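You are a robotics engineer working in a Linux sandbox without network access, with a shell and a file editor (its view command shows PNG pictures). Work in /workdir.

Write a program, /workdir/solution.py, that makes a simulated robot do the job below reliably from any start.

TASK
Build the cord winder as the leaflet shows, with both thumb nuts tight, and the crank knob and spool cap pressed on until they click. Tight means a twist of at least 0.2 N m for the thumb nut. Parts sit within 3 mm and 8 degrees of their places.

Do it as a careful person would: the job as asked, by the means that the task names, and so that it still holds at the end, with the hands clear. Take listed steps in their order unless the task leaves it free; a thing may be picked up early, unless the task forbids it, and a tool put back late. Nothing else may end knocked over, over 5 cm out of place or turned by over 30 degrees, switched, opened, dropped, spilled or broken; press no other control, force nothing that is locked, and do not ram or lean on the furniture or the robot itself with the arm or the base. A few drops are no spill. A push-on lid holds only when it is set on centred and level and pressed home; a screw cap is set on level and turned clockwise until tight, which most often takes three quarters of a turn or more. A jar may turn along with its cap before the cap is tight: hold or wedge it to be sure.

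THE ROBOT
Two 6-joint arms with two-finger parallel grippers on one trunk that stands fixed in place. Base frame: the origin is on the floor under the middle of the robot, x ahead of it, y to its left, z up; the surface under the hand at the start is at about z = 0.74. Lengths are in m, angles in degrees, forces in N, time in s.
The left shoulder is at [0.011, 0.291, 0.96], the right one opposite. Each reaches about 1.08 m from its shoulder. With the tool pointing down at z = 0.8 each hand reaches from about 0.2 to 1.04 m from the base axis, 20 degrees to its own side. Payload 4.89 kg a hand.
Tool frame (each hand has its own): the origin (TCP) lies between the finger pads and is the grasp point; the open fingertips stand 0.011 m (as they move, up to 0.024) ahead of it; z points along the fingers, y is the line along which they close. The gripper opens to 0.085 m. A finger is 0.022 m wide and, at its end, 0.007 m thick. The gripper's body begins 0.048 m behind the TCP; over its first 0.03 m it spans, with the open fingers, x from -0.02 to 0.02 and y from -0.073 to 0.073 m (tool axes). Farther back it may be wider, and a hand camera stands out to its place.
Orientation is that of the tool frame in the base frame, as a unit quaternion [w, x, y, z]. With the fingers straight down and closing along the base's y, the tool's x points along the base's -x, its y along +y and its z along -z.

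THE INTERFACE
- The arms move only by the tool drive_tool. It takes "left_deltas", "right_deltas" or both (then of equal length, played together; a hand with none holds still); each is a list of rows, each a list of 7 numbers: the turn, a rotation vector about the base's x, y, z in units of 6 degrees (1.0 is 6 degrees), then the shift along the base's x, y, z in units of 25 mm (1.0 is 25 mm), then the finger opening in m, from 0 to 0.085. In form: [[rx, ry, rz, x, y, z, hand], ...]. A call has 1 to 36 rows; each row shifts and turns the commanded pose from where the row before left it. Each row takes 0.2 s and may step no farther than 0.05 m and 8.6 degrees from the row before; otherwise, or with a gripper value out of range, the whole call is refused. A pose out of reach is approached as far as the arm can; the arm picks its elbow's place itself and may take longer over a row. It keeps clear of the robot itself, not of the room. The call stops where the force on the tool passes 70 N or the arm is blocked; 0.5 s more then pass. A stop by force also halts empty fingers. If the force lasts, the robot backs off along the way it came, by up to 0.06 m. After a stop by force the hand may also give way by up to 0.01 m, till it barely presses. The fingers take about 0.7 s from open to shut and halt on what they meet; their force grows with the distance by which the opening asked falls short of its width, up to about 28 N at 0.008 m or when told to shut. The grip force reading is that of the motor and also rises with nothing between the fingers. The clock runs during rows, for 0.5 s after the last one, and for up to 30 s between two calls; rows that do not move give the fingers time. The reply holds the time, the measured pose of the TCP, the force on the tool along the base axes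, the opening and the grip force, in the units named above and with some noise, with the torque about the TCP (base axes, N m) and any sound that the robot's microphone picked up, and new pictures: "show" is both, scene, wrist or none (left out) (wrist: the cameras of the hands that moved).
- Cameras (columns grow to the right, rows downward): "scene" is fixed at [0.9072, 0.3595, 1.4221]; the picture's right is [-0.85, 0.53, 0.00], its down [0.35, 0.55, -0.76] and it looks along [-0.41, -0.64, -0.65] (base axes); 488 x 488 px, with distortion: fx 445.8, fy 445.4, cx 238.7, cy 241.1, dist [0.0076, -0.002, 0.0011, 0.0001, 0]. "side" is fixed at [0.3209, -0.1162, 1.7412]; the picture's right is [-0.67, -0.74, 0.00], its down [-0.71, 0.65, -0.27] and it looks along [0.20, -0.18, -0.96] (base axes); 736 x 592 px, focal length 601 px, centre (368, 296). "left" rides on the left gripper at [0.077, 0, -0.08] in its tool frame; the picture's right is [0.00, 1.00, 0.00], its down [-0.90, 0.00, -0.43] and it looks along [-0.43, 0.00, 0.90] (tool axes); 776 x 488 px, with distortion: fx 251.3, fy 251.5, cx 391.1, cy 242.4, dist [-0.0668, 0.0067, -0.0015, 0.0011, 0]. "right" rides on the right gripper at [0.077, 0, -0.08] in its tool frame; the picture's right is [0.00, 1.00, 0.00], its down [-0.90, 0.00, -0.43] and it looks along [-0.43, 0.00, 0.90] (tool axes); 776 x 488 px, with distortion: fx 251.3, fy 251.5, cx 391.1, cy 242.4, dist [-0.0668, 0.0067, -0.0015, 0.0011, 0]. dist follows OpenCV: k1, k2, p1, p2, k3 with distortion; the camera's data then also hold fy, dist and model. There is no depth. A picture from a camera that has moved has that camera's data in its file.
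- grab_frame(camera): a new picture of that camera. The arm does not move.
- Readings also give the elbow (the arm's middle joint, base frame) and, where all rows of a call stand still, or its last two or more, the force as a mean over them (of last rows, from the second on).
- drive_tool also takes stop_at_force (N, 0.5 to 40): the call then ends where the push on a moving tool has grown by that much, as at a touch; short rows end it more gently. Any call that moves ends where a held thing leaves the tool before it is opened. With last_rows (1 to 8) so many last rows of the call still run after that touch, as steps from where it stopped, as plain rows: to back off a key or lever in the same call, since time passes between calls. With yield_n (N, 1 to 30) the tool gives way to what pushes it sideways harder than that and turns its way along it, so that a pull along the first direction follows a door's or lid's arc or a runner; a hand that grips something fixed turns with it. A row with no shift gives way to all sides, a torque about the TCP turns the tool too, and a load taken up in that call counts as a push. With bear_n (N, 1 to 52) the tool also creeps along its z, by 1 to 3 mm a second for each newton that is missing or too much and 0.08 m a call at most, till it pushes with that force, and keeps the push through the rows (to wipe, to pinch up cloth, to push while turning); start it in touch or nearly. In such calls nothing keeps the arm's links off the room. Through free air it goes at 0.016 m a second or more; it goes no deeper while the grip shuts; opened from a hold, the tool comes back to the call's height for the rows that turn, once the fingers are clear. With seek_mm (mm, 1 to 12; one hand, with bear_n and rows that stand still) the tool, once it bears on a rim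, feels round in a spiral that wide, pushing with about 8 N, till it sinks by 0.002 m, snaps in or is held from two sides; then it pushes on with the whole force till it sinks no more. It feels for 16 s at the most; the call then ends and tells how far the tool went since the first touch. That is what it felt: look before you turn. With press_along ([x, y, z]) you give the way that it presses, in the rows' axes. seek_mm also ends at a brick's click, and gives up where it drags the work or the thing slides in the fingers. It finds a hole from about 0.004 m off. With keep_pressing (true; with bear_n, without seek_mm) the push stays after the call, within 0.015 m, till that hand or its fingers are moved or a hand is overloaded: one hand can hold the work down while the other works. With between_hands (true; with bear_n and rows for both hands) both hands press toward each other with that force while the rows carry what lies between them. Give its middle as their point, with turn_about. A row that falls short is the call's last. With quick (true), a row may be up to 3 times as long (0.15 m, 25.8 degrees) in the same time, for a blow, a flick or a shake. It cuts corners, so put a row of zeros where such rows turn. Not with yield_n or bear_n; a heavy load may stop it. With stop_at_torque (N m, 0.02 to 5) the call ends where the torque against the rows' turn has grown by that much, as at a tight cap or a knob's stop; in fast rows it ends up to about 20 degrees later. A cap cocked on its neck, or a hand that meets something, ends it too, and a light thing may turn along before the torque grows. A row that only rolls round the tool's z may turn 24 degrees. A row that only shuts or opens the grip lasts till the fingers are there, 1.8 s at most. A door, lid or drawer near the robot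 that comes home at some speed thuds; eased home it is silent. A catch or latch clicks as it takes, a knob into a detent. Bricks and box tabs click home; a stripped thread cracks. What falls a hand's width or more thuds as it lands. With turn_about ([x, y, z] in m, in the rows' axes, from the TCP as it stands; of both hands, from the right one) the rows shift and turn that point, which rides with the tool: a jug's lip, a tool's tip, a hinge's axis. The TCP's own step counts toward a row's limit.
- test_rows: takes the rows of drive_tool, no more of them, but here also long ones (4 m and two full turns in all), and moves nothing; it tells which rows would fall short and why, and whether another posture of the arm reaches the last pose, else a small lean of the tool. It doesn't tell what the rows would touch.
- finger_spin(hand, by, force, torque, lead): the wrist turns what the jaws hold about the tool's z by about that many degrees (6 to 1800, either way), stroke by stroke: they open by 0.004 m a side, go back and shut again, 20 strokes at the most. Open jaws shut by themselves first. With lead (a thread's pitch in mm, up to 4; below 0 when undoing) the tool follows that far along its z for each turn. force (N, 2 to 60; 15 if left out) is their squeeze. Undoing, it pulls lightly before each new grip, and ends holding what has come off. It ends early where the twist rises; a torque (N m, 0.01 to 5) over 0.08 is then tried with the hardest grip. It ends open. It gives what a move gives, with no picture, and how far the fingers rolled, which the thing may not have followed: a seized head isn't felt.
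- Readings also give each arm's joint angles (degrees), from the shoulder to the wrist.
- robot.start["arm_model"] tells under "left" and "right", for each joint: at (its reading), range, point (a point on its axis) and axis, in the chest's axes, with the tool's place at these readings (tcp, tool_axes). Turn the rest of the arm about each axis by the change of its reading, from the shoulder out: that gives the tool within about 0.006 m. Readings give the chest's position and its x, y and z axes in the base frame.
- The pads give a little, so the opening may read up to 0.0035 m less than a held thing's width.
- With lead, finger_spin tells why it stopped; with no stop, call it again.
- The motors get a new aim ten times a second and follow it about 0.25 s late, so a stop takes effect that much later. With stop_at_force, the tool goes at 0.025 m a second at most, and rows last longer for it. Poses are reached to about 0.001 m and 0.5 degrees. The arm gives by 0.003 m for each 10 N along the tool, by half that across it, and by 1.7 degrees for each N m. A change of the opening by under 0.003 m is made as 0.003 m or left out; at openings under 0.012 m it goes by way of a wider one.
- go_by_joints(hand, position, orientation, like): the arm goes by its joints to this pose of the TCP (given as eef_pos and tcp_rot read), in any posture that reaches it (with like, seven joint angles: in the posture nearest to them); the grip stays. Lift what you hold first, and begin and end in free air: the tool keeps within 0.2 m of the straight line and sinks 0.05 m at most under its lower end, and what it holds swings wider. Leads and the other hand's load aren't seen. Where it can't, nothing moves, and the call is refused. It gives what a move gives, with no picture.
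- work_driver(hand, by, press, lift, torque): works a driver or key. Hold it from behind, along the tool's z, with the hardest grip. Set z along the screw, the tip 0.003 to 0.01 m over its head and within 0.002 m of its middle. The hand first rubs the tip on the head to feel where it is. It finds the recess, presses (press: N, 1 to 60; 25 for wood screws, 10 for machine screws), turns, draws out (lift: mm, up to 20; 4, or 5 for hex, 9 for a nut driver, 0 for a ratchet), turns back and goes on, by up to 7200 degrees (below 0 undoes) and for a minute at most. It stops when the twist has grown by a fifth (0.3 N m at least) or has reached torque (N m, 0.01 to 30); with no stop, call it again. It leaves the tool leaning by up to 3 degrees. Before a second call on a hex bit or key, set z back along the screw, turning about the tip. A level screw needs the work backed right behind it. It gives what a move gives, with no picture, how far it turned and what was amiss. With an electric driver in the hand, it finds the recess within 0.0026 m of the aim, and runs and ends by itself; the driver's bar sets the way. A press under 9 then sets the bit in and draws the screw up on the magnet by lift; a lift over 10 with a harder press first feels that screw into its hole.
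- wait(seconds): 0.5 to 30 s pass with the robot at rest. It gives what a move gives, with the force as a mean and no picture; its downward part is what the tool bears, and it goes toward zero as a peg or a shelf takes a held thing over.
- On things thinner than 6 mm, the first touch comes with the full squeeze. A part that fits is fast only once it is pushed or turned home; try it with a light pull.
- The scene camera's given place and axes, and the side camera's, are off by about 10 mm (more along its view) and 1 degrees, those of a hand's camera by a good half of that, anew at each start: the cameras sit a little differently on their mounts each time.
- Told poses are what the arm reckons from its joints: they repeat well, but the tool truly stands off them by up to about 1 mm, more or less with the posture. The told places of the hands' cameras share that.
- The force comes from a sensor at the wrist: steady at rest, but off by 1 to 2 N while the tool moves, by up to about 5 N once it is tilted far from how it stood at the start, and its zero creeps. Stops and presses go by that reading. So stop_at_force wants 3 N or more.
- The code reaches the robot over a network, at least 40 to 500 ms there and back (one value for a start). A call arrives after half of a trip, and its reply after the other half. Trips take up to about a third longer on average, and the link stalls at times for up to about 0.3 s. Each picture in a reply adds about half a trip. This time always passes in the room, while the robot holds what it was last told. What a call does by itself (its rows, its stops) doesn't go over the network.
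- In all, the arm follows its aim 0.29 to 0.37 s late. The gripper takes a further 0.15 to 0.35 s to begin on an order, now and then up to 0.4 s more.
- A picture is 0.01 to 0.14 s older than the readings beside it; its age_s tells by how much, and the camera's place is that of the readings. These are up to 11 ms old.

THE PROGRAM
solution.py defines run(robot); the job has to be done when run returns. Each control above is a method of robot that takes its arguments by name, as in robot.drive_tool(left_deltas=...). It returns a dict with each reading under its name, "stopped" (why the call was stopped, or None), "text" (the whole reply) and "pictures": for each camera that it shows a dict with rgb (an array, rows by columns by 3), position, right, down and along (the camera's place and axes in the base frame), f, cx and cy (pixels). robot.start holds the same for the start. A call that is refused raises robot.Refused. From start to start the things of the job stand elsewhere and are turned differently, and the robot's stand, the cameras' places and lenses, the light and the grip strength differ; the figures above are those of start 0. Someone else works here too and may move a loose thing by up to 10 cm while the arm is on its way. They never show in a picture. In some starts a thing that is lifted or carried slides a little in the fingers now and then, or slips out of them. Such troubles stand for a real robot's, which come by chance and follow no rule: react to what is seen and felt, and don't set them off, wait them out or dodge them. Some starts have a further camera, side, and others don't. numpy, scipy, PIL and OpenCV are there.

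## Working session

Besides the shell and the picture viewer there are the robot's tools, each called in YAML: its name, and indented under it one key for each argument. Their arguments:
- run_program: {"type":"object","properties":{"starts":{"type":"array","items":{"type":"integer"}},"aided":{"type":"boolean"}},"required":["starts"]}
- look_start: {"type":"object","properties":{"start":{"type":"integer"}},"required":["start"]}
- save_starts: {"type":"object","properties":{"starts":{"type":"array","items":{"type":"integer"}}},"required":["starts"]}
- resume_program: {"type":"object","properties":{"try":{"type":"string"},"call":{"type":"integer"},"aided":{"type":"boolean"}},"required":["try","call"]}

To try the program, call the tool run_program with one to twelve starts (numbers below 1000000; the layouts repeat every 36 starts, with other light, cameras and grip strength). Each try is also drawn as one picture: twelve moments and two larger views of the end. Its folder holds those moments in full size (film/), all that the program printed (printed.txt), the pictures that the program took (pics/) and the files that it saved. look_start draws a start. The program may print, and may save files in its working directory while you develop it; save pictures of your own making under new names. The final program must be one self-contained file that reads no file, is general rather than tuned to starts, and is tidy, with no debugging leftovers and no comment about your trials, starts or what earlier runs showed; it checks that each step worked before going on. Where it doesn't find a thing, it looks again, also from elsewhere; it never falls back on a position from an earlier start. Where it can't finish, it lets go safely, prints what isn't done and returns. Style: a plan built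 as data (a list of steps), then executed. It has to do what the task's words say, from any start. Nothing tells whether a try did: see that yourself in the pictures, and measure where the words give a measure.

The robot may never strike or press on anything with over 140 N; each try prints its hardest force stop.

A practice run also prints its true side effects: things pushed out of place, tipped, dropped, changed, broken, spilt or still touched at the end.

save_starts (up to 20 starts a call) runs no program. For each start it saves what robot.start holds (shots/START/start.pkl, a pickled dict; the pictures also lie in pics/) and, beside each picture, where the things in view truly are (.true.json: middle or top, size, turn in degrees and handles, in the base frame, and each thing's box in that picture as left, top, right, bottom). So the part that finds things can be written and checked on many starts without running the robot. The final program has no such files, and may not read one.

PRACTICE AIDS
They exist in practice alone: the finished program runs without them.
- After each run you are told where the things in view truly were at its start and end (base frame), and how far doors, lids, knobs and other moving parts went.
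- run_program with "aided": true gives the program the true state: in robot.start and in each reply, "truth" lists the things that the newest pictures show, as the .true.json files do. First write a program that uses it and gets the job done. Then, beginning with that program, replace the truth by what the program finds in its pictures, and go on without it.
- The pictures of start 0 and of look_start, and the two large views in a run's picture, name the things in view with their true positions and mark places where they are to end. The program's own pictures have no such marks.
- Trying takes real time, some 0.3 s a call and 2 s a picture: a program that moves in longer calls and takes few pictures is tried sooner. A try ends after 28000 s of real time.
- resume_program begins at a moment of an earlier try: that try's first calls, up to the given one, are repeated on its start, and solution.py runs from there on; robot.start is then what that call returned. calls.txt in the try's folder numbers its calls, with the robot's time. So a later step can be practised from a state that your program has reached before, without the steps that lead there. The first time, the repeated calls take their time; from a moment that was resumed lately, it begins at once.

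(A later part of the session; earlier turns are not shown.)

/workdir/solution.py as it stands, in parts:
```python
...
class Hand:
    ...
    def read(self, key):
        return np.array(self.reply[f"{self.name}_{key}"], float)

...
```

```bash
cd /workdir && sed -n 1400,1871p solution.py
```

```text
            self.travel(hand, raised(tool, 0.02))
            if hand.feel_down(0.032):
                hand.go(pose(way) @ hand.aim, stride=2 * MM, bear_n=8, press_along=[0, 0, -1])
                part.frame = pose(way) @ part.frame

    def pick_up(self, part, onward):
        """Takes hold of a part with one of the hands, and returns that hand."""
        for height in (0.1, 0.05):
            hand, grasp = self.choose_grasp(part, onward)
            hand.opening, tool = grasp.opening, part.frame @ grasp.tool
            try:
                self.recognise(part, self.travel(hand, raised(tool, height)))
            except Setback:
                self.missed_grasps.append(tool)
                raise
        self.close_on(hand, part, grasp)
        return hand

    def close_on(self, hand, part, grasp):
        """Lowers the open fingers round a part, shuts them, and finds how it sits between them."""
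        tool = part.frame @ grasp.tool
        hand.go(raised(tool, 0.045), tool, stride=4 * MM, stop_at_force=6)
        if hand.frame[2, 3] < tool[2, 3] + 2.5 * MM:
            hand.set_fingers(0, show="wrist")
        if abs(hand.read("width") - grasp.width) > 2.5 * MM:
            hand.set_fingers(grasp.opening)
            part.known = LOST
            self.missed_grasps.append(tool)
            raise Setback(f"the fingers did not close on the {part.kind} as they should")
        view = hand.view()
        closing = unit(view.tool[:3, 1] * (1, 1, 0))
        centred, across = pose(closing * ((view.tool - tool)[:3, 3] @ closing)) @ part.frame, np.cross(closing, UP)
        hand.likeness = try_out(part, shifted(centred, across, (0, -1.2, 1.2, -2.4, 2.4)), [view], self.things)
        if hand.likeness < PLAUSIBLE:
            hand.likeness = try_out(part, shifted(centred, across, np.arange(-9, 9.1, 1.5)), [view], self.things)
        hand.load, hand.hold, hand.grasp = part, inverse(view.tool) @ part.frame, grasp

    def review_hold(self, hand, view):
        """Fits the part in the fingers to a picture, and tells whether it sits there as it did."""
        part, slides = hand.load, [length for length in np.arange(-10, 10.1, 0.5) if abs(length) > 1.9]
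        slid = Thing(part.kind, view.tool @ hand.hold)
        likeness = try_out(part, [slid.frame], [view], self.things)
        has_slid = try_out(slid, shifted(slid.frame, view.tool[:3, 2], slides), [view], self.besides(part),
                           reaches=()) > 1.25 * likeness + 0.05
        hand.hold = inverse(view.tool) @ (slid if has_slid else part).frame
        return not has_slid and likeness > 0.45 * hand.likeness

    def let_go(self, hand):
        hand.load = None
        hand.set_fingers(hand.grasp.width + RELEASE_ROOM)

    def resting_pose(self, hand, place, yaw):
        """The tool's pose with the held part on this place of the table, and as upright as it can be stood."""
        tool = tool_pose(place, yaw) @ nudged(pose(), np.r_[0, 0, 0, turn_between(way_up(hand.hold[:3, 2]), -UP)])
        part = Thing(hand.load.kind, tool @ hand.hold)
        lowest = min(part.foot, apply(tool, gripper(round(hand.grasp.width / MM)).corners)[:, 2].min() - 1.5 * MM)
        return pose(place - (*part.centre[:2], lowest)) @ tool

    def set_down(self, hand):
        """Sets the held part down, as upright as may be, on a free spot where the right hand can take it again."""
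        part, terrain = hand.load, self.terrain()
        rim = np.vstack([ring(radius, 2 * MM, sides=30) for radius in (0.01, 0.035, 0.06)])
        places = [np.array([x, y, TABLE]) for x in np.arange(0.47, 0.86, 0.03) for y in np.arange(-0.65, 0.1, 0.03)]
        spots = [(10 * np.linalg.norm(place - part.middle) + terrain.crowding(place + rim), place)
                 for place in places if 0.45 < np.hypot(*(place - self.right.pivot)[:2]) < 0.84]
        options = []
        for cost, place in sorted(spots, key=lambda spot: spot[0]):
            for yaw in range(0, 360, 20):
                tool = self.resting_pose(hand, place, yaw)
                skin = apply(raised(tool, MM) @ hand.hold, part.shape.skin[::4])
                options.append((cost + terrain.hazard(hand, tool, hand.grasp.opening) + 10 * terrain.crowding(skin)
                                + abs(hand.roll(tool) - hand.roll(hand.aim)) / 60, place, yaw))
            if cheapest(options)[0] < cost + 4:
                break
        _, place, yaw = cheapest(options)
        self.review_hold(hand, self.travel(hand, raised(self.resting_pose(hand, place, yaw), 0.02)))
        hand.go(raised(self.resting_pose(hand, place, yaw), 0.012))
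        self.put_down(hand)

    def put_down(self, hand):
        """Lowers the held part until it or a finger touches, and lets it go."""
        part = hand.load
        hand.feel_down(hand.aim[2, 3] - TABLE, 3)
        self.check_hold(hand)
        self.let_go(hand)
        hand.set_fingers(hand.grasp.opening)
        upright = lean_of(part.frame) < 15 and abs(part.foot - TABLE) < 3 * MM
        part.frame, part.known = part.settled().frame, ROUGHLY if upright else LOST

    def fetch(self, kind, onward):
        """Gets a part upright into the right hand, standing it up or bringing it nearer first if need be."""
        for _ in range(5):
            hand = self.pick_up(self.loose(kind), onward)
            if not hand.grasp.drawback:
                return hand.load
            self.set_down(hand)
        raise Setback(f"the {kind} cannot be taken upright")

    def clear_hands(self):
        """Lets go safely of what is held, and lifts the hands off the work."""
        for hand in (self.left, self.right):
            for release in (self.set_down, self.put_down):
                with contextlib.suppress(Setback):
                    if hand.load:
                        release(hand)
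            if hand.aim[2, 3] < 0.88:
                hand.go(raised(hand.aim, 0.88 - hand.aim[2, 3]))


# ---------------------------------------------------------------- building

THREAD_TURN = 2190  # degrees that take a nut from the top of its stud down to the bridge
SNUG_TWIST, TIGHT_TWIST, FIRM_TWIST = 0.09, 0.22, 0.28  # N m
GEARING = {"large gear": 1, "idler gear": -26 / 20, "spindle gear": 26 / 12}
ATTEMPTS = 12


class Impasse(Exception):
    """Something went wrong that no further attempt can mend."""


class Step(NamedTuple):
    """One step of the leaflet. Lengths are in mm, turns in degrees."""
    action: str
    kind: str
    on: str = "base"        # the part in whose frame the seat is given
    seat: tuple = (0, 0, 0)
    turn: float = 0         # the part's turn on its seat
    period: float = 10      # turned by this much, it fits just as well
    entry: float = 0        # how far above its seat it first meets what it goes on
    catch: float = 0        # how far above its seat it rests until it is pressed or screwed home
    twist: float = 0        # how far to twist it to and fro if it hangs
    facing: float = None    # the heading on the base to which it is then turned
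    sag: float = 0          # how far it tips once it is let go


class Builder(Bench):
    """Carries out the steps."""

    stand = None  # where the base was found to stand; each fit to a single picture starts from there

    @property
    def base(self):
        return self.named("base")

    def fit_winder(self, frames, views, *how):
        """Fits the base, with the bridge once that is on it, to pictures; all that is built on it goes along."""
        back, bridge = inverse(self.base.frame), [part for part in self.built if part.kind == "bridge"]
        share = try_out(self.base, frames, views, self.things, *how, riders=bridge)
        for part in set(self.built) - {self.base, *bridge}:
            part.frame = self.base.frame @ back @ part.frame
        return share

    def look_at_winder(self, view):
        if self.fit_winder([self.stand, self.base.frame], [view]) < PLAUSIBLE:
            raise Setback("the base is not where it was")

    def find_winder(self):
        """Finds the base anew, with all that is built on it."""
        for look in (lambda: self.look_round(self.base.middle), self.overview):
            views = look()
            found = find("base", views, self.besides(*self.built))
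            frames = [self.stand, *(spun(found.frame, (0, 180)) if found else [])]
            if self.fit_winder(frames, views, ON_TABLE, WIDE) > PLAUSIBLE:
                self.base.known, self.stand = CLOSELY, self.base.frame
                return
        raise Setback("the base is not to be found")

    def draw_near(self, step):
        """Drags the base by its farther stud if some of it lies beyond the right arm's reach."""
        def slack():
            ends = apply(self.loose(step.kind).frame, [(x * MM, 0, 0.13) for x in (STUDS[0], TAB)])
            return min(self.right.fold(tool_pose(end, 0))[0] for end in ends)

        def studs():
            places = apply(self.base.frame, [(x * MM, 0, 0) for x in STUDS])
            return sorted(places, key=lambda place: -np.linalg.norm(place - self.right.pivot))

        if slack() > 8 * MM:
            return
        hand = self.pick_up(self.base, lambda grasp: 100 * (
            np.linalg.norm((self.base.frame @ grasp.tool)[:2, 3] - studs()[0][:2]) > 0.05))
        (far, near), terrain, options = studs(), self.terrain(), []
        for aside in range(-45, 46, 15):
            pull = (18 * MM - slack()) / np.cos(np.radians(aside))
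            goal = far - pull * heading(np.degrees(np.arctan2(*(far - self.right.pivot)[1::-1])) + aside)
            move = nudged(pose(goal), np.r_[0, 0, 0, turn_between(far - near, goal - near)]) @ pose(-far)
            options.append((terrain.crowding(apply(move @ self.base.frame, self.base.shape.skin)) + pull / 0.02, move))
        hand.go(cheapest(options)[1] @ hand.aim, stride=4 * MM, stop_at_force=25)
        self.let_go(hand)
        self.clear_hands()
        self.survey()
        if slack() < 8 * MM:
            raise Setback("the base is still too far off")

    def study_base(self, step):
        """Takes close pictures of the base, which settle where it stands and how the right camera sits."""
        base = self.loose(step.kind)
        views = self.look_round(base.middle, 0.13, hand=self.right)
        find_turn(base, views, self.things)
        calibrate(self.besides(self.named("leaflet")), self.surveyed + views, (4, 2.5, 1.5, 1.5))
        if agreement(base, views, self.things) < CONVINCING:
            self.things.remove(base)
            raise Setback("the base is not where it seemed to be")
        base.known, self.stand, self.built, self.surveyed = CLOSELY, base.frame, [base], []

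    def seats(self, step):
        """The poses in which the step's part sits right."""
        parent = self.named(step.on).frame
        yaws = yaw_of(parent) + step.turn + np.arange(0, 360, step.period)
        if step.facing is not None:
            yaws = [min(yaws, key=lambda yaw: abs(wrap(yaw - yaw_of(self.base.frame) - step.facing)))]
        return [pose(apply(parent, np.multiply(step.seat, MM)), yaw) for yaw in yaws]

    def seated(self, step, yaw):
        """The pose of the step's part at rest on its seat."""
        return pose(self.seats(step)[0][:3, 3], yaw) @ nudged(pose(), np.radians((0, 0, 0, 0, step.sag, 0)))

    def at_seat(self, step, yaw):
        """The pose of the tool that holds the step's part on its seat."""
        return tool_pose(self.seats(step)[0][:3, 3] + upright_grasps(step.kind)[0].tool[:3, 3], yaw)

    def over_seat(self, step, part):
        return (part.frame - self.seats(step)[0])[:3, 3]

    def sits(self, step, part):
        """Whether the part rests on its seat or its catch."""
        x, y, z = self.over_seat(step, part) / MM
        return np.hypot(x, y) < 3 and -3 < z < step.catch + 4 and lean_of(part.frame) < 8

    def count_in(self, step, part):
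        part.frame, part.known = self.seated(step, yaw_of(part.frame)), CLOSELY
        self.built.append(part)

    def terrain_for(self, step):
        return self.terrain(*(thing for thing in self.besides(*self.built) if thing.kind == step.kind))

    def bring_over(self, step, yaw=None):
        """Fetches the step's part and holds it just above its seat, with the tool at this yaw or at the safest."""
        hand, terrain, grasps = self.right, self.terrain_for(step), upright_grasps(step.kind)
        hazards = [min(100, terrain.hazard(hand, self.at_seat(step, turn), grasps[0].width + RELEASE_ROOM,
                                           step.entry * MM + 0.04)) for turn in range(0, 360, 5)]

        def hazard(tool):
            return hazards[round(yaw_and_lean(tool)[0] / 5) % len(hazards)]

        def onward(grasp):
            return min(hazard(seat @ grasp.tool) for seat in seats)

        def cost(tool):
            if yaw is None:
                return hazard(tool) + abs(hand.roll(tool) - hand.roll(hand.aim)) / 120
            return abs(wrap(yaw_and_lean(tool)[0] - yaw))

        def above(height):
            tool = min((seat @ inverse(hand.hold) for seat in self.seats(step)), key=cost)
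            return raised(tool, (step.entry + height) * MM)

        def check(view):
            self.check_hold(hand)
            self.look_at_winder(view)
            if not self.review_hold(hand, view):
                raise Setback(f"the {step.kind} has slid in the fingers")
            if step.on == "crank":
                fit(self.named(step.on), [view], self.things, spread((1, 1, 0), (0, 0, 5)), (3, 2, 1.5))

        seats = self.seats(step)
        least = min(map(onward, grasps))
        part = self.fetch(step.kind, lambda grasp: 0 if grasp.drawback else onward(grasp) - least)
        check(self.travel(hand, above(30)))
        check(hand.look(above(7)))
        hand.settle(above(4))
        return part

    def wiggle(self, radius, twist):
        """Bears lightly on the held part while leading it round a small circle and twisting it to and fro."""
        hand = self.right
        middle, angles = hand.load.frame[:3, 3], np.linspace(0, 2 * np.pi, 17)[1:]
        circle = [pose(middle + radius * heading(np.degrees(2 * angle)) * min(1, 2.5 * np.sin(angle / 2)),
                       twist * np.sin(angle)) @ pose(-middle) @ hand.aim for angle in angles]
        hand.go(*circle, bear_n=4)

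    def lower(self, step):
        """Lets the held part down until it rests on its seat or its catch."""
        hand, part, hangs = self.right, self.right.load, 0
        while hangs < 4:
            touched = hand.feel_down(self.over_seat(step, part)[2] + (5 - step.catch) * MM)
            self.check_hold(hand)
            height = self.over_seat(step, part)[2]
            if not touched and not hand.clicked:
                break
            if height < (step.catch + 3) * MM:
                hand.go(rest=3, bear_n=4)
                return
            if step.twist or hangs % 2 == 0:
                self.wiggle((0.5 + 0.6 * hangs) * MM, step.twist * min(1, (hangs + 1) / 3))
            else:
                hand.go(bear_n=5, seek_mm=3)
            hangs += self.over_seat(step, part)[2] > height - 1.5 * MM
        raise Setback(f"the {part.kind} does not find its seat")

    def swing(self, facing):
        """Leads the held crank round to a heading on the base; the gears turn with it."""
        hand, start = self.right, self.right.load.frame
        turn = wrap(facing + yaw_of(self.base.frame) - yaw_of(start))
        hand.go(pose(start[:3, 3], turn) @ pose(-start[:3, 3]) @ hand.aim, swing=3, stop_at_force=12)
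        turn = wrap(yaw_of(hand.load.frame) - yaw_of(start))
        for part in self.built:
            part.frame = part.frame @ pose(yaw=turn * GEARING.get(part.kind, 0))

    def confirm(self, step, part):
        """Lifts the hand off and checks in a picture that the part sits in its place."""
        hand, part.known = self.right, LOST
        hand.go(raised(hand.aim, 0.02))
        hand.opening = 0.06
        view = hand.look(raised(hand.aim, 0.05))
        self.look_at_winder(view)
        yaws = yaw_of(part.frame) + (np.zeros(1) if step.facing is None else np.arange(-24, 25, 6))
        frames = [frame for yaw in yaws for frame in shifted(self.seated(step, yaw), UP, (0, 4, 8, 12))]
        share = try_out(part, frames, [view], self.things, spread((1, 1, 1.5), (0, 0, 3)))
        if share < PLAUSIBLE or not self.sits(step, part):
            raise Setback(f"the {part.kind} may not sit in its place")

    def put_on(self, step):
        part = self.loose(step.kind)
        if not self.sits(step, part):
            part = self.bring_over(step)
            self.lower(step)
            if step.facing is not None:
                self.swing(step.facing)
            self.let_go(self.right)
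            self.confirm(step, part)
        self.count_in(step, part)

    def thumb_home(self, step):
        """Presses on the step's part with the shut fingertips, and tells whether that left it home."""
        hand = self.right
        top = apply(self.seats(step)[0], (SHAPES[step.kind].corners[:, 2].max() + fingertip(0)) * UP)
        hand.go(raised(hand.aim, 0.04))
        hand.set_fingers(0)
        self.travel(hand, tool_pose(top + 0.02 * UP, hand.azimuth(tool_pose(top, 0)) + hand.roll(hand.aim)))
        pressed = hand.feel_down(0.034, 36, 1.5 * MM)
        return hand.clicked or pressed and abs(hand.frame[2, 3] - top[2]) < 2 * MM

    def press_on(self, step):
        hand, part = self.right, self.loose(step.kind)
        if not self.sits(step, part):
            part = self.bring_over(step)
            self.lower(step)
            if not hand.clicked:
                hand.feel_down(self.over_seat(step, part)[2] + 8 * MM, 28, 1.5 * MM)
            self.let_go(hand)
        part.known = LOST
        if not hand.clicked and not self.thumb_home(step):
            raise Setback(f"the {part.kind} did not click")
        self.count_in(step, part)

    def free_arc(self, step):
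        """The yaws at which the longest clockwise stroke of the fingers round a nut begins and ends."""
        terrain, skin = self.terrain_for(step), gripper(round(GRIPS[step.kind][0].width + 13)).skin
        yaws = self.right.azimuth(self.at_seat(step, 0)) + np.arange(160, -161, -4)
        runs, _ = ndimage.label([terrain.room(apply(self.at_seat(step, yaw), skin), 6 * MM, False).min() > 0
                                 for yaw in yaws])
        if not runs.any():
            raise Impasse("there is no room to turn the nut")
        free = yaws[runs == np.bincount(runs[runs > 0]).argmax()]
        return free[0], free[-1]

    def grip_nut(self, step, yaw, opening):
        """Takes a new grip on the nut that sits on the step's stud."""
        hand = self.right
        hand.set_fingers(hand.grasp.width + RELEASE_ROOM)
        self.fit_winder([self.stand, self.base.frame], [hand.look(self.at_seat(step, yaw))])
        hand.settle(self.at_seat(step, yaw))
        hand.set_fingers(opening)
        if abs(hand.read("width") - hand.grasp.width) > 2.5 * MM:
            self.let_go(hand)
            raise Setback("the nut is not on its stud")

    def run_down(self, step, yaw, stroke, most):
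        """Turns a nut briskly and lightly, stroke by stroke, until it is snug; tells how far it went."""
        hand, turned = self.right, 0
        loose, light = hand.grasp.width + 7 * MM, hand.grasp.width - 4 * MM
        self.grip_nut(step, yaw, light)
        while turned < most and not hand.roll_by((-stroke, light), stop_at_torque=SNUG_TWIST):
            turned += stroke
            hand.roll_by((0, loose), (stroke, loose), (0, light))
        return turned

    def tighten(self, step, yaw, stroke, twist):
        """Turns a nut slowly with the hardest grip, and tells whether it took this twist."""
        hand = self.right
        self.grip_nut(step, yaw, 0)
        stopped = hand.go(nudged(hand.aim, np.radians((0, 0, 0, 0, 0, -stroke))), swing=3, stop_at_torque=twist)
        self.let_go(hand)
        return "torque" in (stopped or "")

    def screw_on(self, step):
        hand, (first, last) = self.right, self.free_arc(step)
        nut = self.bring_over(step, first - 5)
        self.lower(step)
        axis, stroke, turned = self.seats(step)[0][:3, 3], first - last, min(first - last - 10, 120)
        hand.drive([pose(axis, -turn) @ pose(-axis) @ hand.aim for turn in np.linspace(0, turned, 16)[1:]], bear_n=4)
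        hand.load, nut.known, short = None, LOST, min(stroke, 75)
        while turned < THREAD_TURN + 900:
            turned += self.run_down(step, first, stroke, THREAD_TURN + 500 - turned) + short
            if self.tighten(step, first, short, TIGHT_TWIST):
                if turned + stroke < 0.7 * THREAD_TURN:
                    raise Impasse("the nut binds before it is down")
                self.tighten(step, first, short, FIRM_TWIST)
                return self.count_in(step, nut)
        raise Impasse("the nut does not get tight")

    def inspect(self, _):
        """Looks at the finished winder from three sides, to see that all on top of it is still in its place."""
        views = self.look_round(self.base.middle, 0.13, hand=self.right)
        self.fit_winder([self.base.frame], views)
        for part in self.built[1:]:
            turns = range(-24, 25, 6) if part.kind == "crank" else [0]
            riders = [self.named("crank knob")] * (part.kind == "crank")
            frames = spun(part.frame, turns)
            if part.kind not in GEARING and try_out(part, frames, views, self.things, riders=riders) < 0.2:
                raise Impasse(f"the {part.kind} is not to be seen in its place")

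    def carry_out(self, step):
        """Tries a step until it is done."""
        for _ in range(ATTEMPTS):
            try:
                self.clear_hands()
                if self.built and self.base.known == LOST:
                    self.find_winder()
                self.right.clicked = False
                return getattr(self, step.action)(step)
            except Setback as setback:
                print(f"Setback: {setback}.")
                if self.built:
                    self.base.known = LOST
        raise Impasse("no attempt worked")


# The crank is left over the bridge, which bears it while the knob is pressed on and keeps it from sagging.
PLAN = [
    Step("draw_near", "base"),
    Step("study_base", "base"),
    Step("put_on", "large gear", seat=(GEAR_AXES["large gear"], 0, 15.5), period=180, entry=19),
    Step("put_on", "spindle gear", seat=(GEAR_AXES["spindle gear"], 0, 15.5), period=60, entry=19),
    Step("put_on", "idler gear", seat=(GEAR_AXES["idler gear"], 0, 15.5), turn=9, period=18, entry=11.5, twist=9),
    Step("put_on", "bridge", seat=(sum(STUDS) / 2, 0, 27), period=360, entry=64, twist=1.5),
    Step("screw_on", "thumb nut", seat=(STUDS[0], 0, 37), entry=12, catch=6),
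    Step("screw_on", "thumb nut", seat=(STUDS[1], 0, 37), entry=12, catch=6),
    Step("put_on", "crank", "large gear", (0, 0, 23.4), period=60, entry=13.5, twist=25, facing=180, sag=3),
    Step("press_on", "crank knob", "crank", (CRANK_ARM + 0.4, 0, 14.1), entry=16.5, catch=3),
    Step("put_on", "spool", "spindle gear", (0, 0, 23.2), period=60, entry=52.5, twist=25),
    Step("press_on", "spool cap", "spindle gear", (0, 0, 64.3), entry=11.3, catch=1.5),
    Step("put_on", "cord guide", seat=(TAB, 0, 13.6), period=180, entry=16.5, twist=5),
    Step("inspect", "winder"),
]


def run(robot):
    builder, to_do = Builder(robot), list(PLAN)
    try:
        while to_do:
            builder.carry_out(to_do[0])
            to_do.pop(0)
        print("The cord winder is built.")
    except Exception as error:
        print(f"Stopped: {error}. Not done:", ", ".join(f"{step.action} {step.kind}" for step in to_do))
    with contextlib.suppress(Setback):
        builder.clear_hands()
        builder.park(builder.left)
        builder.park(builder.right)
```

```bash
cd /workdir && python -m pyflakes solution.py 2>&1 | head; python -c "import ast;ast.parse(open('solution.py').read())" && md5sum solution.py && mkdir -p bak/src_036 && cp src/*.py bak/src_036/ && cp solution.py bak/solution_036.py
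```

```text
python3.13: No module named pyflakes
5eef7f03005684c2b0973b14f576195f  solution.py
```

run_program:
  starts: [140,141,142,143,144,145]

```text
start 140: the program ran to its end; ended at 842 s after 298 calls; force stops 0; side effects: none; picture: runs/036_start140/film.png
truly, at the start (base frame, m): winder base middle [0.831, -0.349, 0.764], turned -90.0 degrees; large gear middle [0.73, -0.284, 0.758], turned 41.0 degrees; idler gear middle [0.717, -0.024, 0.745], turned 179.0 degrees; spindle gear middle [0.709, 0.081, 0.778], turned -23.0 degrees; gear bridge middle [0.638, -0.063, 0.745], turned 95.0 degrees; crank middle [0.672, -0.691, 0.755], turned 3.0 degrees; empty spool middle [1.0, -0.628, 0.76], turned 161.0 degrees; cord guide middle [0.741, -0.477, 0.766], turned 61.0 degrees; thumb nut middle [0.929, 0.05, 0.747], turned 97.0 degrees; thumb nut middle [0.911, -0.179, 0.747], turned -64.0 degrees; crank knob middle [0.549, -0.382, 0.754], turned -149.0 degrees; spool cap middle [0.768, -0.63, 0.747], turned 39.0 degrees; blue lock plunger middle [0.725, 0.245, 0.756], turned -108.0 degrees; green lock plunger middle [0.705, 0.315, 0.756], turned -84.0 degrees; yellow lock plunger middle [0.805, 0.24, 0.756], turned -75.0 degrees
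truly, at the end (base frame, m): winder base middle [0.831, -0.349, 0.764], turned -91.0 degrees; large gear middle [0.832, -0.302, 0.774], turned 148.0 degrees; idler gear middle [0.831, -0.349, 0.76], turned 169.0 degrees; spindle gear middle [0.831, -0.381, 0.793], turned -32.0 degrees; gear bridge middle [0.831, -0.332, 0.772], turned -90.0 degrees; crank middle [0.833, -0.285, 0.794], turned 88.0 degrees; empty spool middle [0.831, -0.381, 0.799], turned 83.0 degrees; cord guide middle [0.83, -0.464, 0.78], turned 90.0 degrees; thumb nut middle [0.83, -0.426, 0.784], turned 145.0 degrees; thumb nut middle [0.832, -0.238, 0.784], turned 153.0 degrees; crank knob middle [0.834, -0.265, 0.806], turned -138.0 degrees; spool cap middle [0.831, -0.381, 0.828], turned 49.0 degrees; nest plate middle [0.678, 0.505, 0.747], turned -92.0 degrees
The cord winder is built.

start 141: the program ran to its end; ended at 790 s after 286 calls; force stops 0; side effects: none; picture: runs/036_start141/film.png
truly, at the start (base frame, m): winder base middle [0.539, -0.156, 0.764], turned 0.0 degrees; large gear middle [0.683, 0.033, 0.758], turned 18.0 degrees; idler gear middle [0.589, 0.054, 0.745], turned -166.0 degrees; spindle gear middle [0.482, 0.015, 0.778], turned -126.0 degrees; gear bridge middle [0.629, -0.325, 0.745], turned 158.0 degrees; crank middle [0.71, -0.493, 0.755], turned 29.0 degrees; empty spool middle [0.814, -0.546, 0.76], turned -14.0 degrees; cord guide middle [0.74, -0.13, 0.766], turned 120.0 degrees; thumb nut middle [0.852, 0.097, 0.747], turned 143.0 degrees; thumb nut middle [0.767, -0.299, 0.747], turned 102.0 degrees; crank knob middle [0.761, -0.415, 0.754], turned -154.0 degrees; spool cap middle [0.702, -0.434, 0.747], turned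 -149.0 degrees; blue lock plunger middle [0.625, 0.345, 0.756], turned -108.0 degrees; yellow lock plunger middle [0.705, 0.34, 0.756], turned -75.0 degrees
truly, at the end (base frame, m): winder base middle [0.539, -0.156, 0.764], turned 0.0 degrees; large gear middle [0.493, -0.156, 0.774], turned -1.0 degrees; idler gear middle [0.539, -0.156, 0.76], turned 116.0 degrees; spindle gear middle [0.572, -0.157, 0.793], turned -121.0 degrees; gear bridge middle [0.522, -0.156, 0.772], turned 0.0 degrees; crank middle [0.476, -0.155, 0.794], turned 178.0 degrees; empty spool middle [0.572, -0.156, 0.799], turned -62.0 degrees; cord guide middle [0.655, -0.157, 0.78], turned 180.0 degrees; thumb nut middle [0.616, -0.157, 0.784], turned 88.0 degrees; thumb nut middle [0.428, -0.156, 0.784], turned -107.0 degrees; crank knob middle [0.456, -0.154, 0.806], turned -138.0 degrees; spool cap middle [0.572, -0.157, 0.828], turned -128.0 degrees; nest plate middle [0.578, 0.605, 0.747], turned -92.0 degrees; green lock plunger middle [0.605, 0.415, 0.756], turned -84.0 degrees; blue lock plunger middle [0.625, 0.345, 0.756], turned -108.0 degrees; white lock plunger middle [0.685, 0.415, 0.756], turned -80.0 degrees
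The cord winder is built.

start 142: the program ran to its end; ended at 832 s after 298 calls; force stops 0; side effects: none; picture: runs/036_start142/film.png
truly, at the start (base frame, m): winder base middle [0.82, -0.258, 0.764], turned -73.0 degrees; large gear middle [0.96, -0.283, 0.758], turned 98.0 degrees; idler gear middle [0.869, 0.17, 0.745], turned 49.0 degrees; spindle gear middle [0.646, -0.075, 0.778], turned -147.0 degrees; gear bridge middle [0.602, -0.279, 0.745], turned 122.0 degrees; crank middle [0.776, -0.524, 0.755], turned 67.0 degrees; empty spool middle [0.854, -0.564, 0.76], turned -147.0 degrees; cord guide middle [0.969, -0.387, 0.766], turned 180.0 degrees; thumb nut middle [0.662, -0.011, 0.747], turned 5.0 degrees; thumb nut middle [0.771, -0.016, 0.747], turned -64.0 degrees; crank knob middle [0.789, -0.456, 0.754], turned 129.0 degrees; spool cap middle [0.845, -0.433, 0.747], turned 145.0 degrees
truly, at the end (base frame, m): winder base middle [0.82, -0.258, 0.764], turned -73.0 degrees; large gear middle [0.806, -0.213, 0.774], turned 166.0 degrees; idler gear middle [0.82, -0.258, 0.76], turned 79.0 degrees; spindle gear middle [0.83, -0.289, 0.793], turned -132.0 degrees; gear bridge middle [0.815, -0.241, 0.772], turned -73.0 degrees; crank middle [0.801, -0.197, 0.794], turned 107.0 degrees; empty spool middle [0.83, -0.288, 0.799], turned -71.0 degrees; cord guide middle [0.854, -0.368, 0.78], turned 107.0 degrees; thumb nut middle [0.787, -0.152, 0.784], turned -162.0 degrees; thumb nut middle [0.843, -0.332, 0.784], turned -43.0 degrees; crank knob middle [0.795, -0.178, 0.806], turned 123.0 degrees; spool cap middle [0.83, -0.289, 0.828], turned 145.0 degrees
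The cord winder is built.

start 143: the program ran to its end; ended at 1077 s after 360 calls; force stops 0; side effects: none; picture: runs/036_start143/film.png
truly, at the start (base frame, m): winder base middle [0.785, -0.267, 0.764], turned -91.0 degrees; large gear middle [0.895, -0.006, 0.758], turned 18.0 degrees; idler gear middle [0.662, 0.032, 0.745], turned 116.0 degrees; spindle gear middle [0.901, -0.147, 0.778], turned 113.0 degrees; gear bridge middle [0.666, -0.14, 0.745], turned -85.0 degrees; crank middle [0.754, -0.618, 0.755], turned 29.0 degrees; empty spool middle [0.891, -0.438, 0.76], turned -19.0 degrees; cord guide middle [0.68, -0.313, 0.766], turned 110.0 degrees; thumb nut middle [0.793, 0.063, 0.747], turned -101.0 degrees; thumb nut middle [0.769, 0.004, 0.747], turned -76.0 degrees; crank knob middle [0.732, -0.478, 0.754], turned 78.0 degrees; spool cap middle [0.92, -0.221, 0.747], turned -116.0 degrees; blue lock plunger middle [0.725, 0.345, 0.756], turned -108.0 degrees; yellow lock plunger middle [0.805, 0.34, 0.756], turned -75.0 degrees; green lock plunger middle [0.705, 0.415, 0.756], turned -84.0 degrees; white lock plunger middle [0.785, 0.415, 0.756], turned -80.0 degrees
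truly, at the end (base frame, m): winder base middle [0.785, -0.268, 0.764], turned -91.0 degrees; large gear middle [0.786, -0.221, 0.774], turned 89.0 degrees; idler gear middle [0.785, -0.267, 0.76], turned 98.0 degrees; spindle gear middle [0.784, -0.299, 0.793], turned 91.0 degrees; gear bridge middle [0.786, -0.25, 0.772], turned -91.0 degrees; crank middle [0.787, -0.204, 0.794], turned 89.0 degrees; empty spool middle [0.784, -0.299, 0.799], turned -89.0 degrees; cord guide middle [0.782, -0.382, 0.78], turned 89.0 degrees; thumb nut middle [0.783, -0.345, 0.784], turned -89.0 degrees; thumb nut middle [0.788, -0.157, 0.784], turned -42.0 degrees; crank knob middle [0.787, -0.183, 0.806], turned 61.0 degrees; spool cap middle [0.784, -0.299, 0.828], turned -103.0 degrees; nest plate middle [0.678, 0.605, 0.747], turned -92.0 degrees
Setback: the large gear has slid in the fingers.
Setback: the thumb nut slipped from the fingers.
The cord winder is built.

start 144: the program ran to its end; ended at 923 s after 297 calls; force stops 0; side effects: none; picture: runs/036_start144/film.png
truly, at the start (base frame, m): winder base middle [0.784, -0.299, 0.764], turned -89.0 degrees; large gear middle [0.496, -0.023, 0.758], turned -17.0 degrees; idler gear middle [0.676, -0.016, 0.745], turned -44.0 degrees; spindle gear middle [0.81, -0.112, 0.778], turned 169.0 degrees; gear bridge middle [0.53, -0.341, 0.745], turned 47.0 degrees; crank middle [0.689, -0.465, 0.755], turned 19.0 degrees; empty spool middle [0.543, -0.602, 0.76], turned -107.0 degrees; cord guide middle [0.541, -0.473, 0.766], turned -20.0 degrees; thumb nut middle [0.583, -0.121, 0.747], turned 88.0 degrees; thumb nut middle [0.642, 0.078, 0.747], turned -177.0 degrees; crank knob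 middle [0.64, -0.239, 0.754], turned 179.0 degrees; spool cap middle [0.685, -0.258, 0.747], turned 8.0 degrees; blue lock plunger middle [0.625, 0.295, 0.756], turned -108.0 degrees; yellow lock plunger middle [0.705, 0.29, 0.756], turned -75.0 degrees
truly, at the end (base frame, m): winder base middle [0.785, -0.299, 0.764], turned -89.0 degrees; large gear middle [0.785, -0.252, 0.774], turned -90.0 degrees; idler gear middle [0.785, -0.299, 0.76], turned -27.0 degrees; spindle gear middle [0.786, -0.331, 0.793], turned 155.0 degrees; gear bridge middle [0.785, -0.281, 0.772], turned -89.0 degrees; crank middle [0.785, -0.235, 0.793], turned 89.0 degrees; empty spool middle [0.786, -0.33, 0.799], turned -145.0 degrees; cord guide middle [0.787, -0.413, 0.78], turned -90.0 degrees; thumb nut middle [0.784, -0.188, 0.784], turned -80.0 degrees; thumb nut middle [0.786, -0.376, 0.784], turned -155.0 degrees; crank knob middle [0.786, -0.214, 0.806], turned 120.0 degrees; spool cap middle [0.786, -0.331, 0.828], turned 15.0 degrees; nest plate middle [0.578, 0.555, 0.747], turned -92.0 degrees; green lock plunger middle [0.605, 0.365, 0.756], turned -84.0 degrees
Setback: the spindle gear is not where it was.
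The cord winder is built.

start 145: the program ran to its end; ended at 790 s after 282 calls; force stops 0; side effects: none; picture: runs/036_start145/film.png
truly, at the start (base frame, m): winder base middle [0.808, -0.241, 0.764], turned 93.0 degrees; large gear middle [0.987, 0.057, 0.758], turned -38.0 degrees; idler gear middle [0.702, -0.074, 0.745], turned 84.0 degrees; spindle gear middle [0.63, -0.165, 0.778], turned 109.0 degrees; gear bridge middle [0.605, -0.229, 0.745], turned -4.0 degrees; crank middle [0.653, -0.543, 0.755], turned -11.0 degrees; empty spool middle [0.906, -0.312, 0.76], turned 154.0 degrees; cord guide middle [0.723, -0.463, 0.766], turned -154.0 degrees; thumb nut middle [0.785, -0.013, 0.747], turned -48.0 degrees; thumb nut middle [0.66, 0.122, 0.747], turned 104.0 degrees; crank knob middle [0.806, -0.593, 0.754], turned -104.0 degrees; spool cap middle [0.672, -0.32, 0.747], turned -12.0 degrees; blue lock plunger middle [0.725, 0.295, 0.756], turned -108.0 degrees; yellow lock plunger middle [0.805, 0.29, 0.756], turned -75.0 degrees; green lock plunger middle [0.705, 0.365, 0.756], turned -84.0 degrees
truly, at the end (base frame, m): winder base middle [0.807, -0.242, 0.764], turned 93.0 degrees; large gear middle [0.81, -0.289, 0.774], turned 36.0 degrees; idler gear middle [0.807, -0.242, 0.76], turned -96.0 degrees; spindle gear middle [0.806, -0.21, 0.793], turned 93.0 degrees; gear bridge middle [0.808, -0.259, 0.772], turned 93.0 degrees; crank middle [0.811, -0.306, 0.794], turned -86.0 degrees; empty spool middle [0.805, -0.209, 0.799], turned 93.0 degrees; cord guide middle [0.802, -0.127, 0.78], turned -88.0 degrees; thumb nut middle [0.804, -0.165, 0.784], turned -44.0 degrees; thumb nut middle [0.813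, -0.353, 0.784], turned 133.0 degrees; crank knob middle [0.812, -0.326, 0.806], turned -72.0 degrees; spool cap middle [0.805, -0.21, 0.828], turned 1.0 degrees; nest plate middle [0.678, 0.555, 0.747], turned -92.0 degrees
The cord winder is built.
```

```bash
cd /workdir && cat dev/check028.py | head -50; ls runs/036_start140 | head -20; cat runs/036_start140/printed.txt | tail -5
```

```text
import numpy as np
# base(x,y,turn); large, idler, spindle, bridge, crank, spool, guide, nut, nut, knob, cap
D={
116:((.666,-.329,-79),[(.656,-.283,.774),(.666,-.328,.76),(.672,-.361,.793),(.662,-.313,.772),(.654,-.266,.794),(.672,-.36,.799),(.688,-.441,.78),(.644,-.22,.784),(.681,-.405,.784),(.65,-.246,.806),(.672,-.361,.828)],(-79,100,102)),
117:((.625,-.356,-101),[(.634,-.309,.774),(.625,-.355,.76),(.618,-.387,.793),(.628,-.338,.772),(.638,-.293,.794),(.618,-.387,.799),(.602,-.468,.78),(.646,-.247,.784),(.609,-.431,.784),(.643,-.273,.806),(.618,-.387,.828)],(-101,76,77)),
118:((.69,-.22,-90),[(.69,-.173,.774),(.69,-.22,.76),(.69,-.253,.793),(.69,-.204,.772),(.691,-.156,.793),(.69,-.253,.799),(.69,-.336,.78),(.69,-.109,.784),(.69,-.297,.784),(.691,-.136,.806),(.69,-.253,.828)],(-90,89,89)),
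119:((.761,-.305,-108),[(.776,-.261,.774),(.762,-.305,.76),(.751,-.336,.793),(.766,-.29,.772),(.781,-.245,.794),(.751,-.336,.799),(.725,-.414,.78),(.796,-.2,.784),(.737,-.378,.784),(.787,-.225,.806),(.751,-.336,.828)],(-109,74,73)),
120:((.702,-.225,-84),[(.697,-.178,.774),(.703,-.224,.76),(.706,-.257,.793),(.701,-.207,.772),(.696,-.161,.794),(.706,-.256,.799),(.715,-.339,.78),(.691,-.114,.784),(.711,-.301,.784),(.693,-.141,.806),(.706,-.257,.828)],(-84,96,-85)),
121:((.751,-.202,-87),[(.748,-.155,.774),(.751,-.202,.76),(.752,-.234,.793),(.75,-.185,.772),(.748,-.138,.794),(.753,-.234,.799),(.757,-.317,.78),(.745,-.091,.784),(.754,-.279,.784),(.747,-.118,.806),(.752,-.234,.828)],(-87,92,-86)),
122:((.685,-.313,177),[(.731,-.315,.774),(.685,-.313,.76),(.653,-.312,.793),(.701,-.314,.772),(.748,-.316,.794),(.653,-.312,.799),(.569,-.308,.78),(.795,-.318,.784),(.608,-.309,.784),(.769,-.317,.806),(.653,-.312,.828)],(177,-2,-2)),
123:((.771,-.336,-89),[(.771,-.289,.774),(.771,-.336,.76),(.772,-.369,.793),(.771,-.32,.772),(.771,-.272,.794),(.772,-.368,.799),(.772,-.451,.78),(.77,-.225,.784),(.772,-.413,.784),(.77,-.252,.806),(.772,-.369,.828)],(-89,90,-90)),
}
names='large idler spindle bridge crank spool guide nutA nutB knob cap'.split()
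want=np.array([(-47,0,774),(-.4,0,760),(32.1,0,793),(-17,0,772),(-64,0,793.5),(32.1,0,799),(115,0,780),(-111,0,784),(77,0,784),(-84,0,806),(32.1,0,828)])
for s,(b,P,T) in D.items():
    a=np.radians(b[2]);R=np.array([[np.cos(a),np.sin(a)],[-np.sin(a),np.cos(a)]])
    P=np.array(P);L=np.c_[(P[:,:2]-b[:2])@R.T,P[:,2]]*1000
    e=np.linalg.norm(L-want,axis=1)
    print(s,' '.join(f'{n}:{x:.1f}' for n,x in zip(names,e)),'| turn bridge/crank/guide',[(t-b[2]+90)%180-90 for t in T])
calls.txt
film
film.png
pics
printed.txt
solution.py
The cord winder is built.
```

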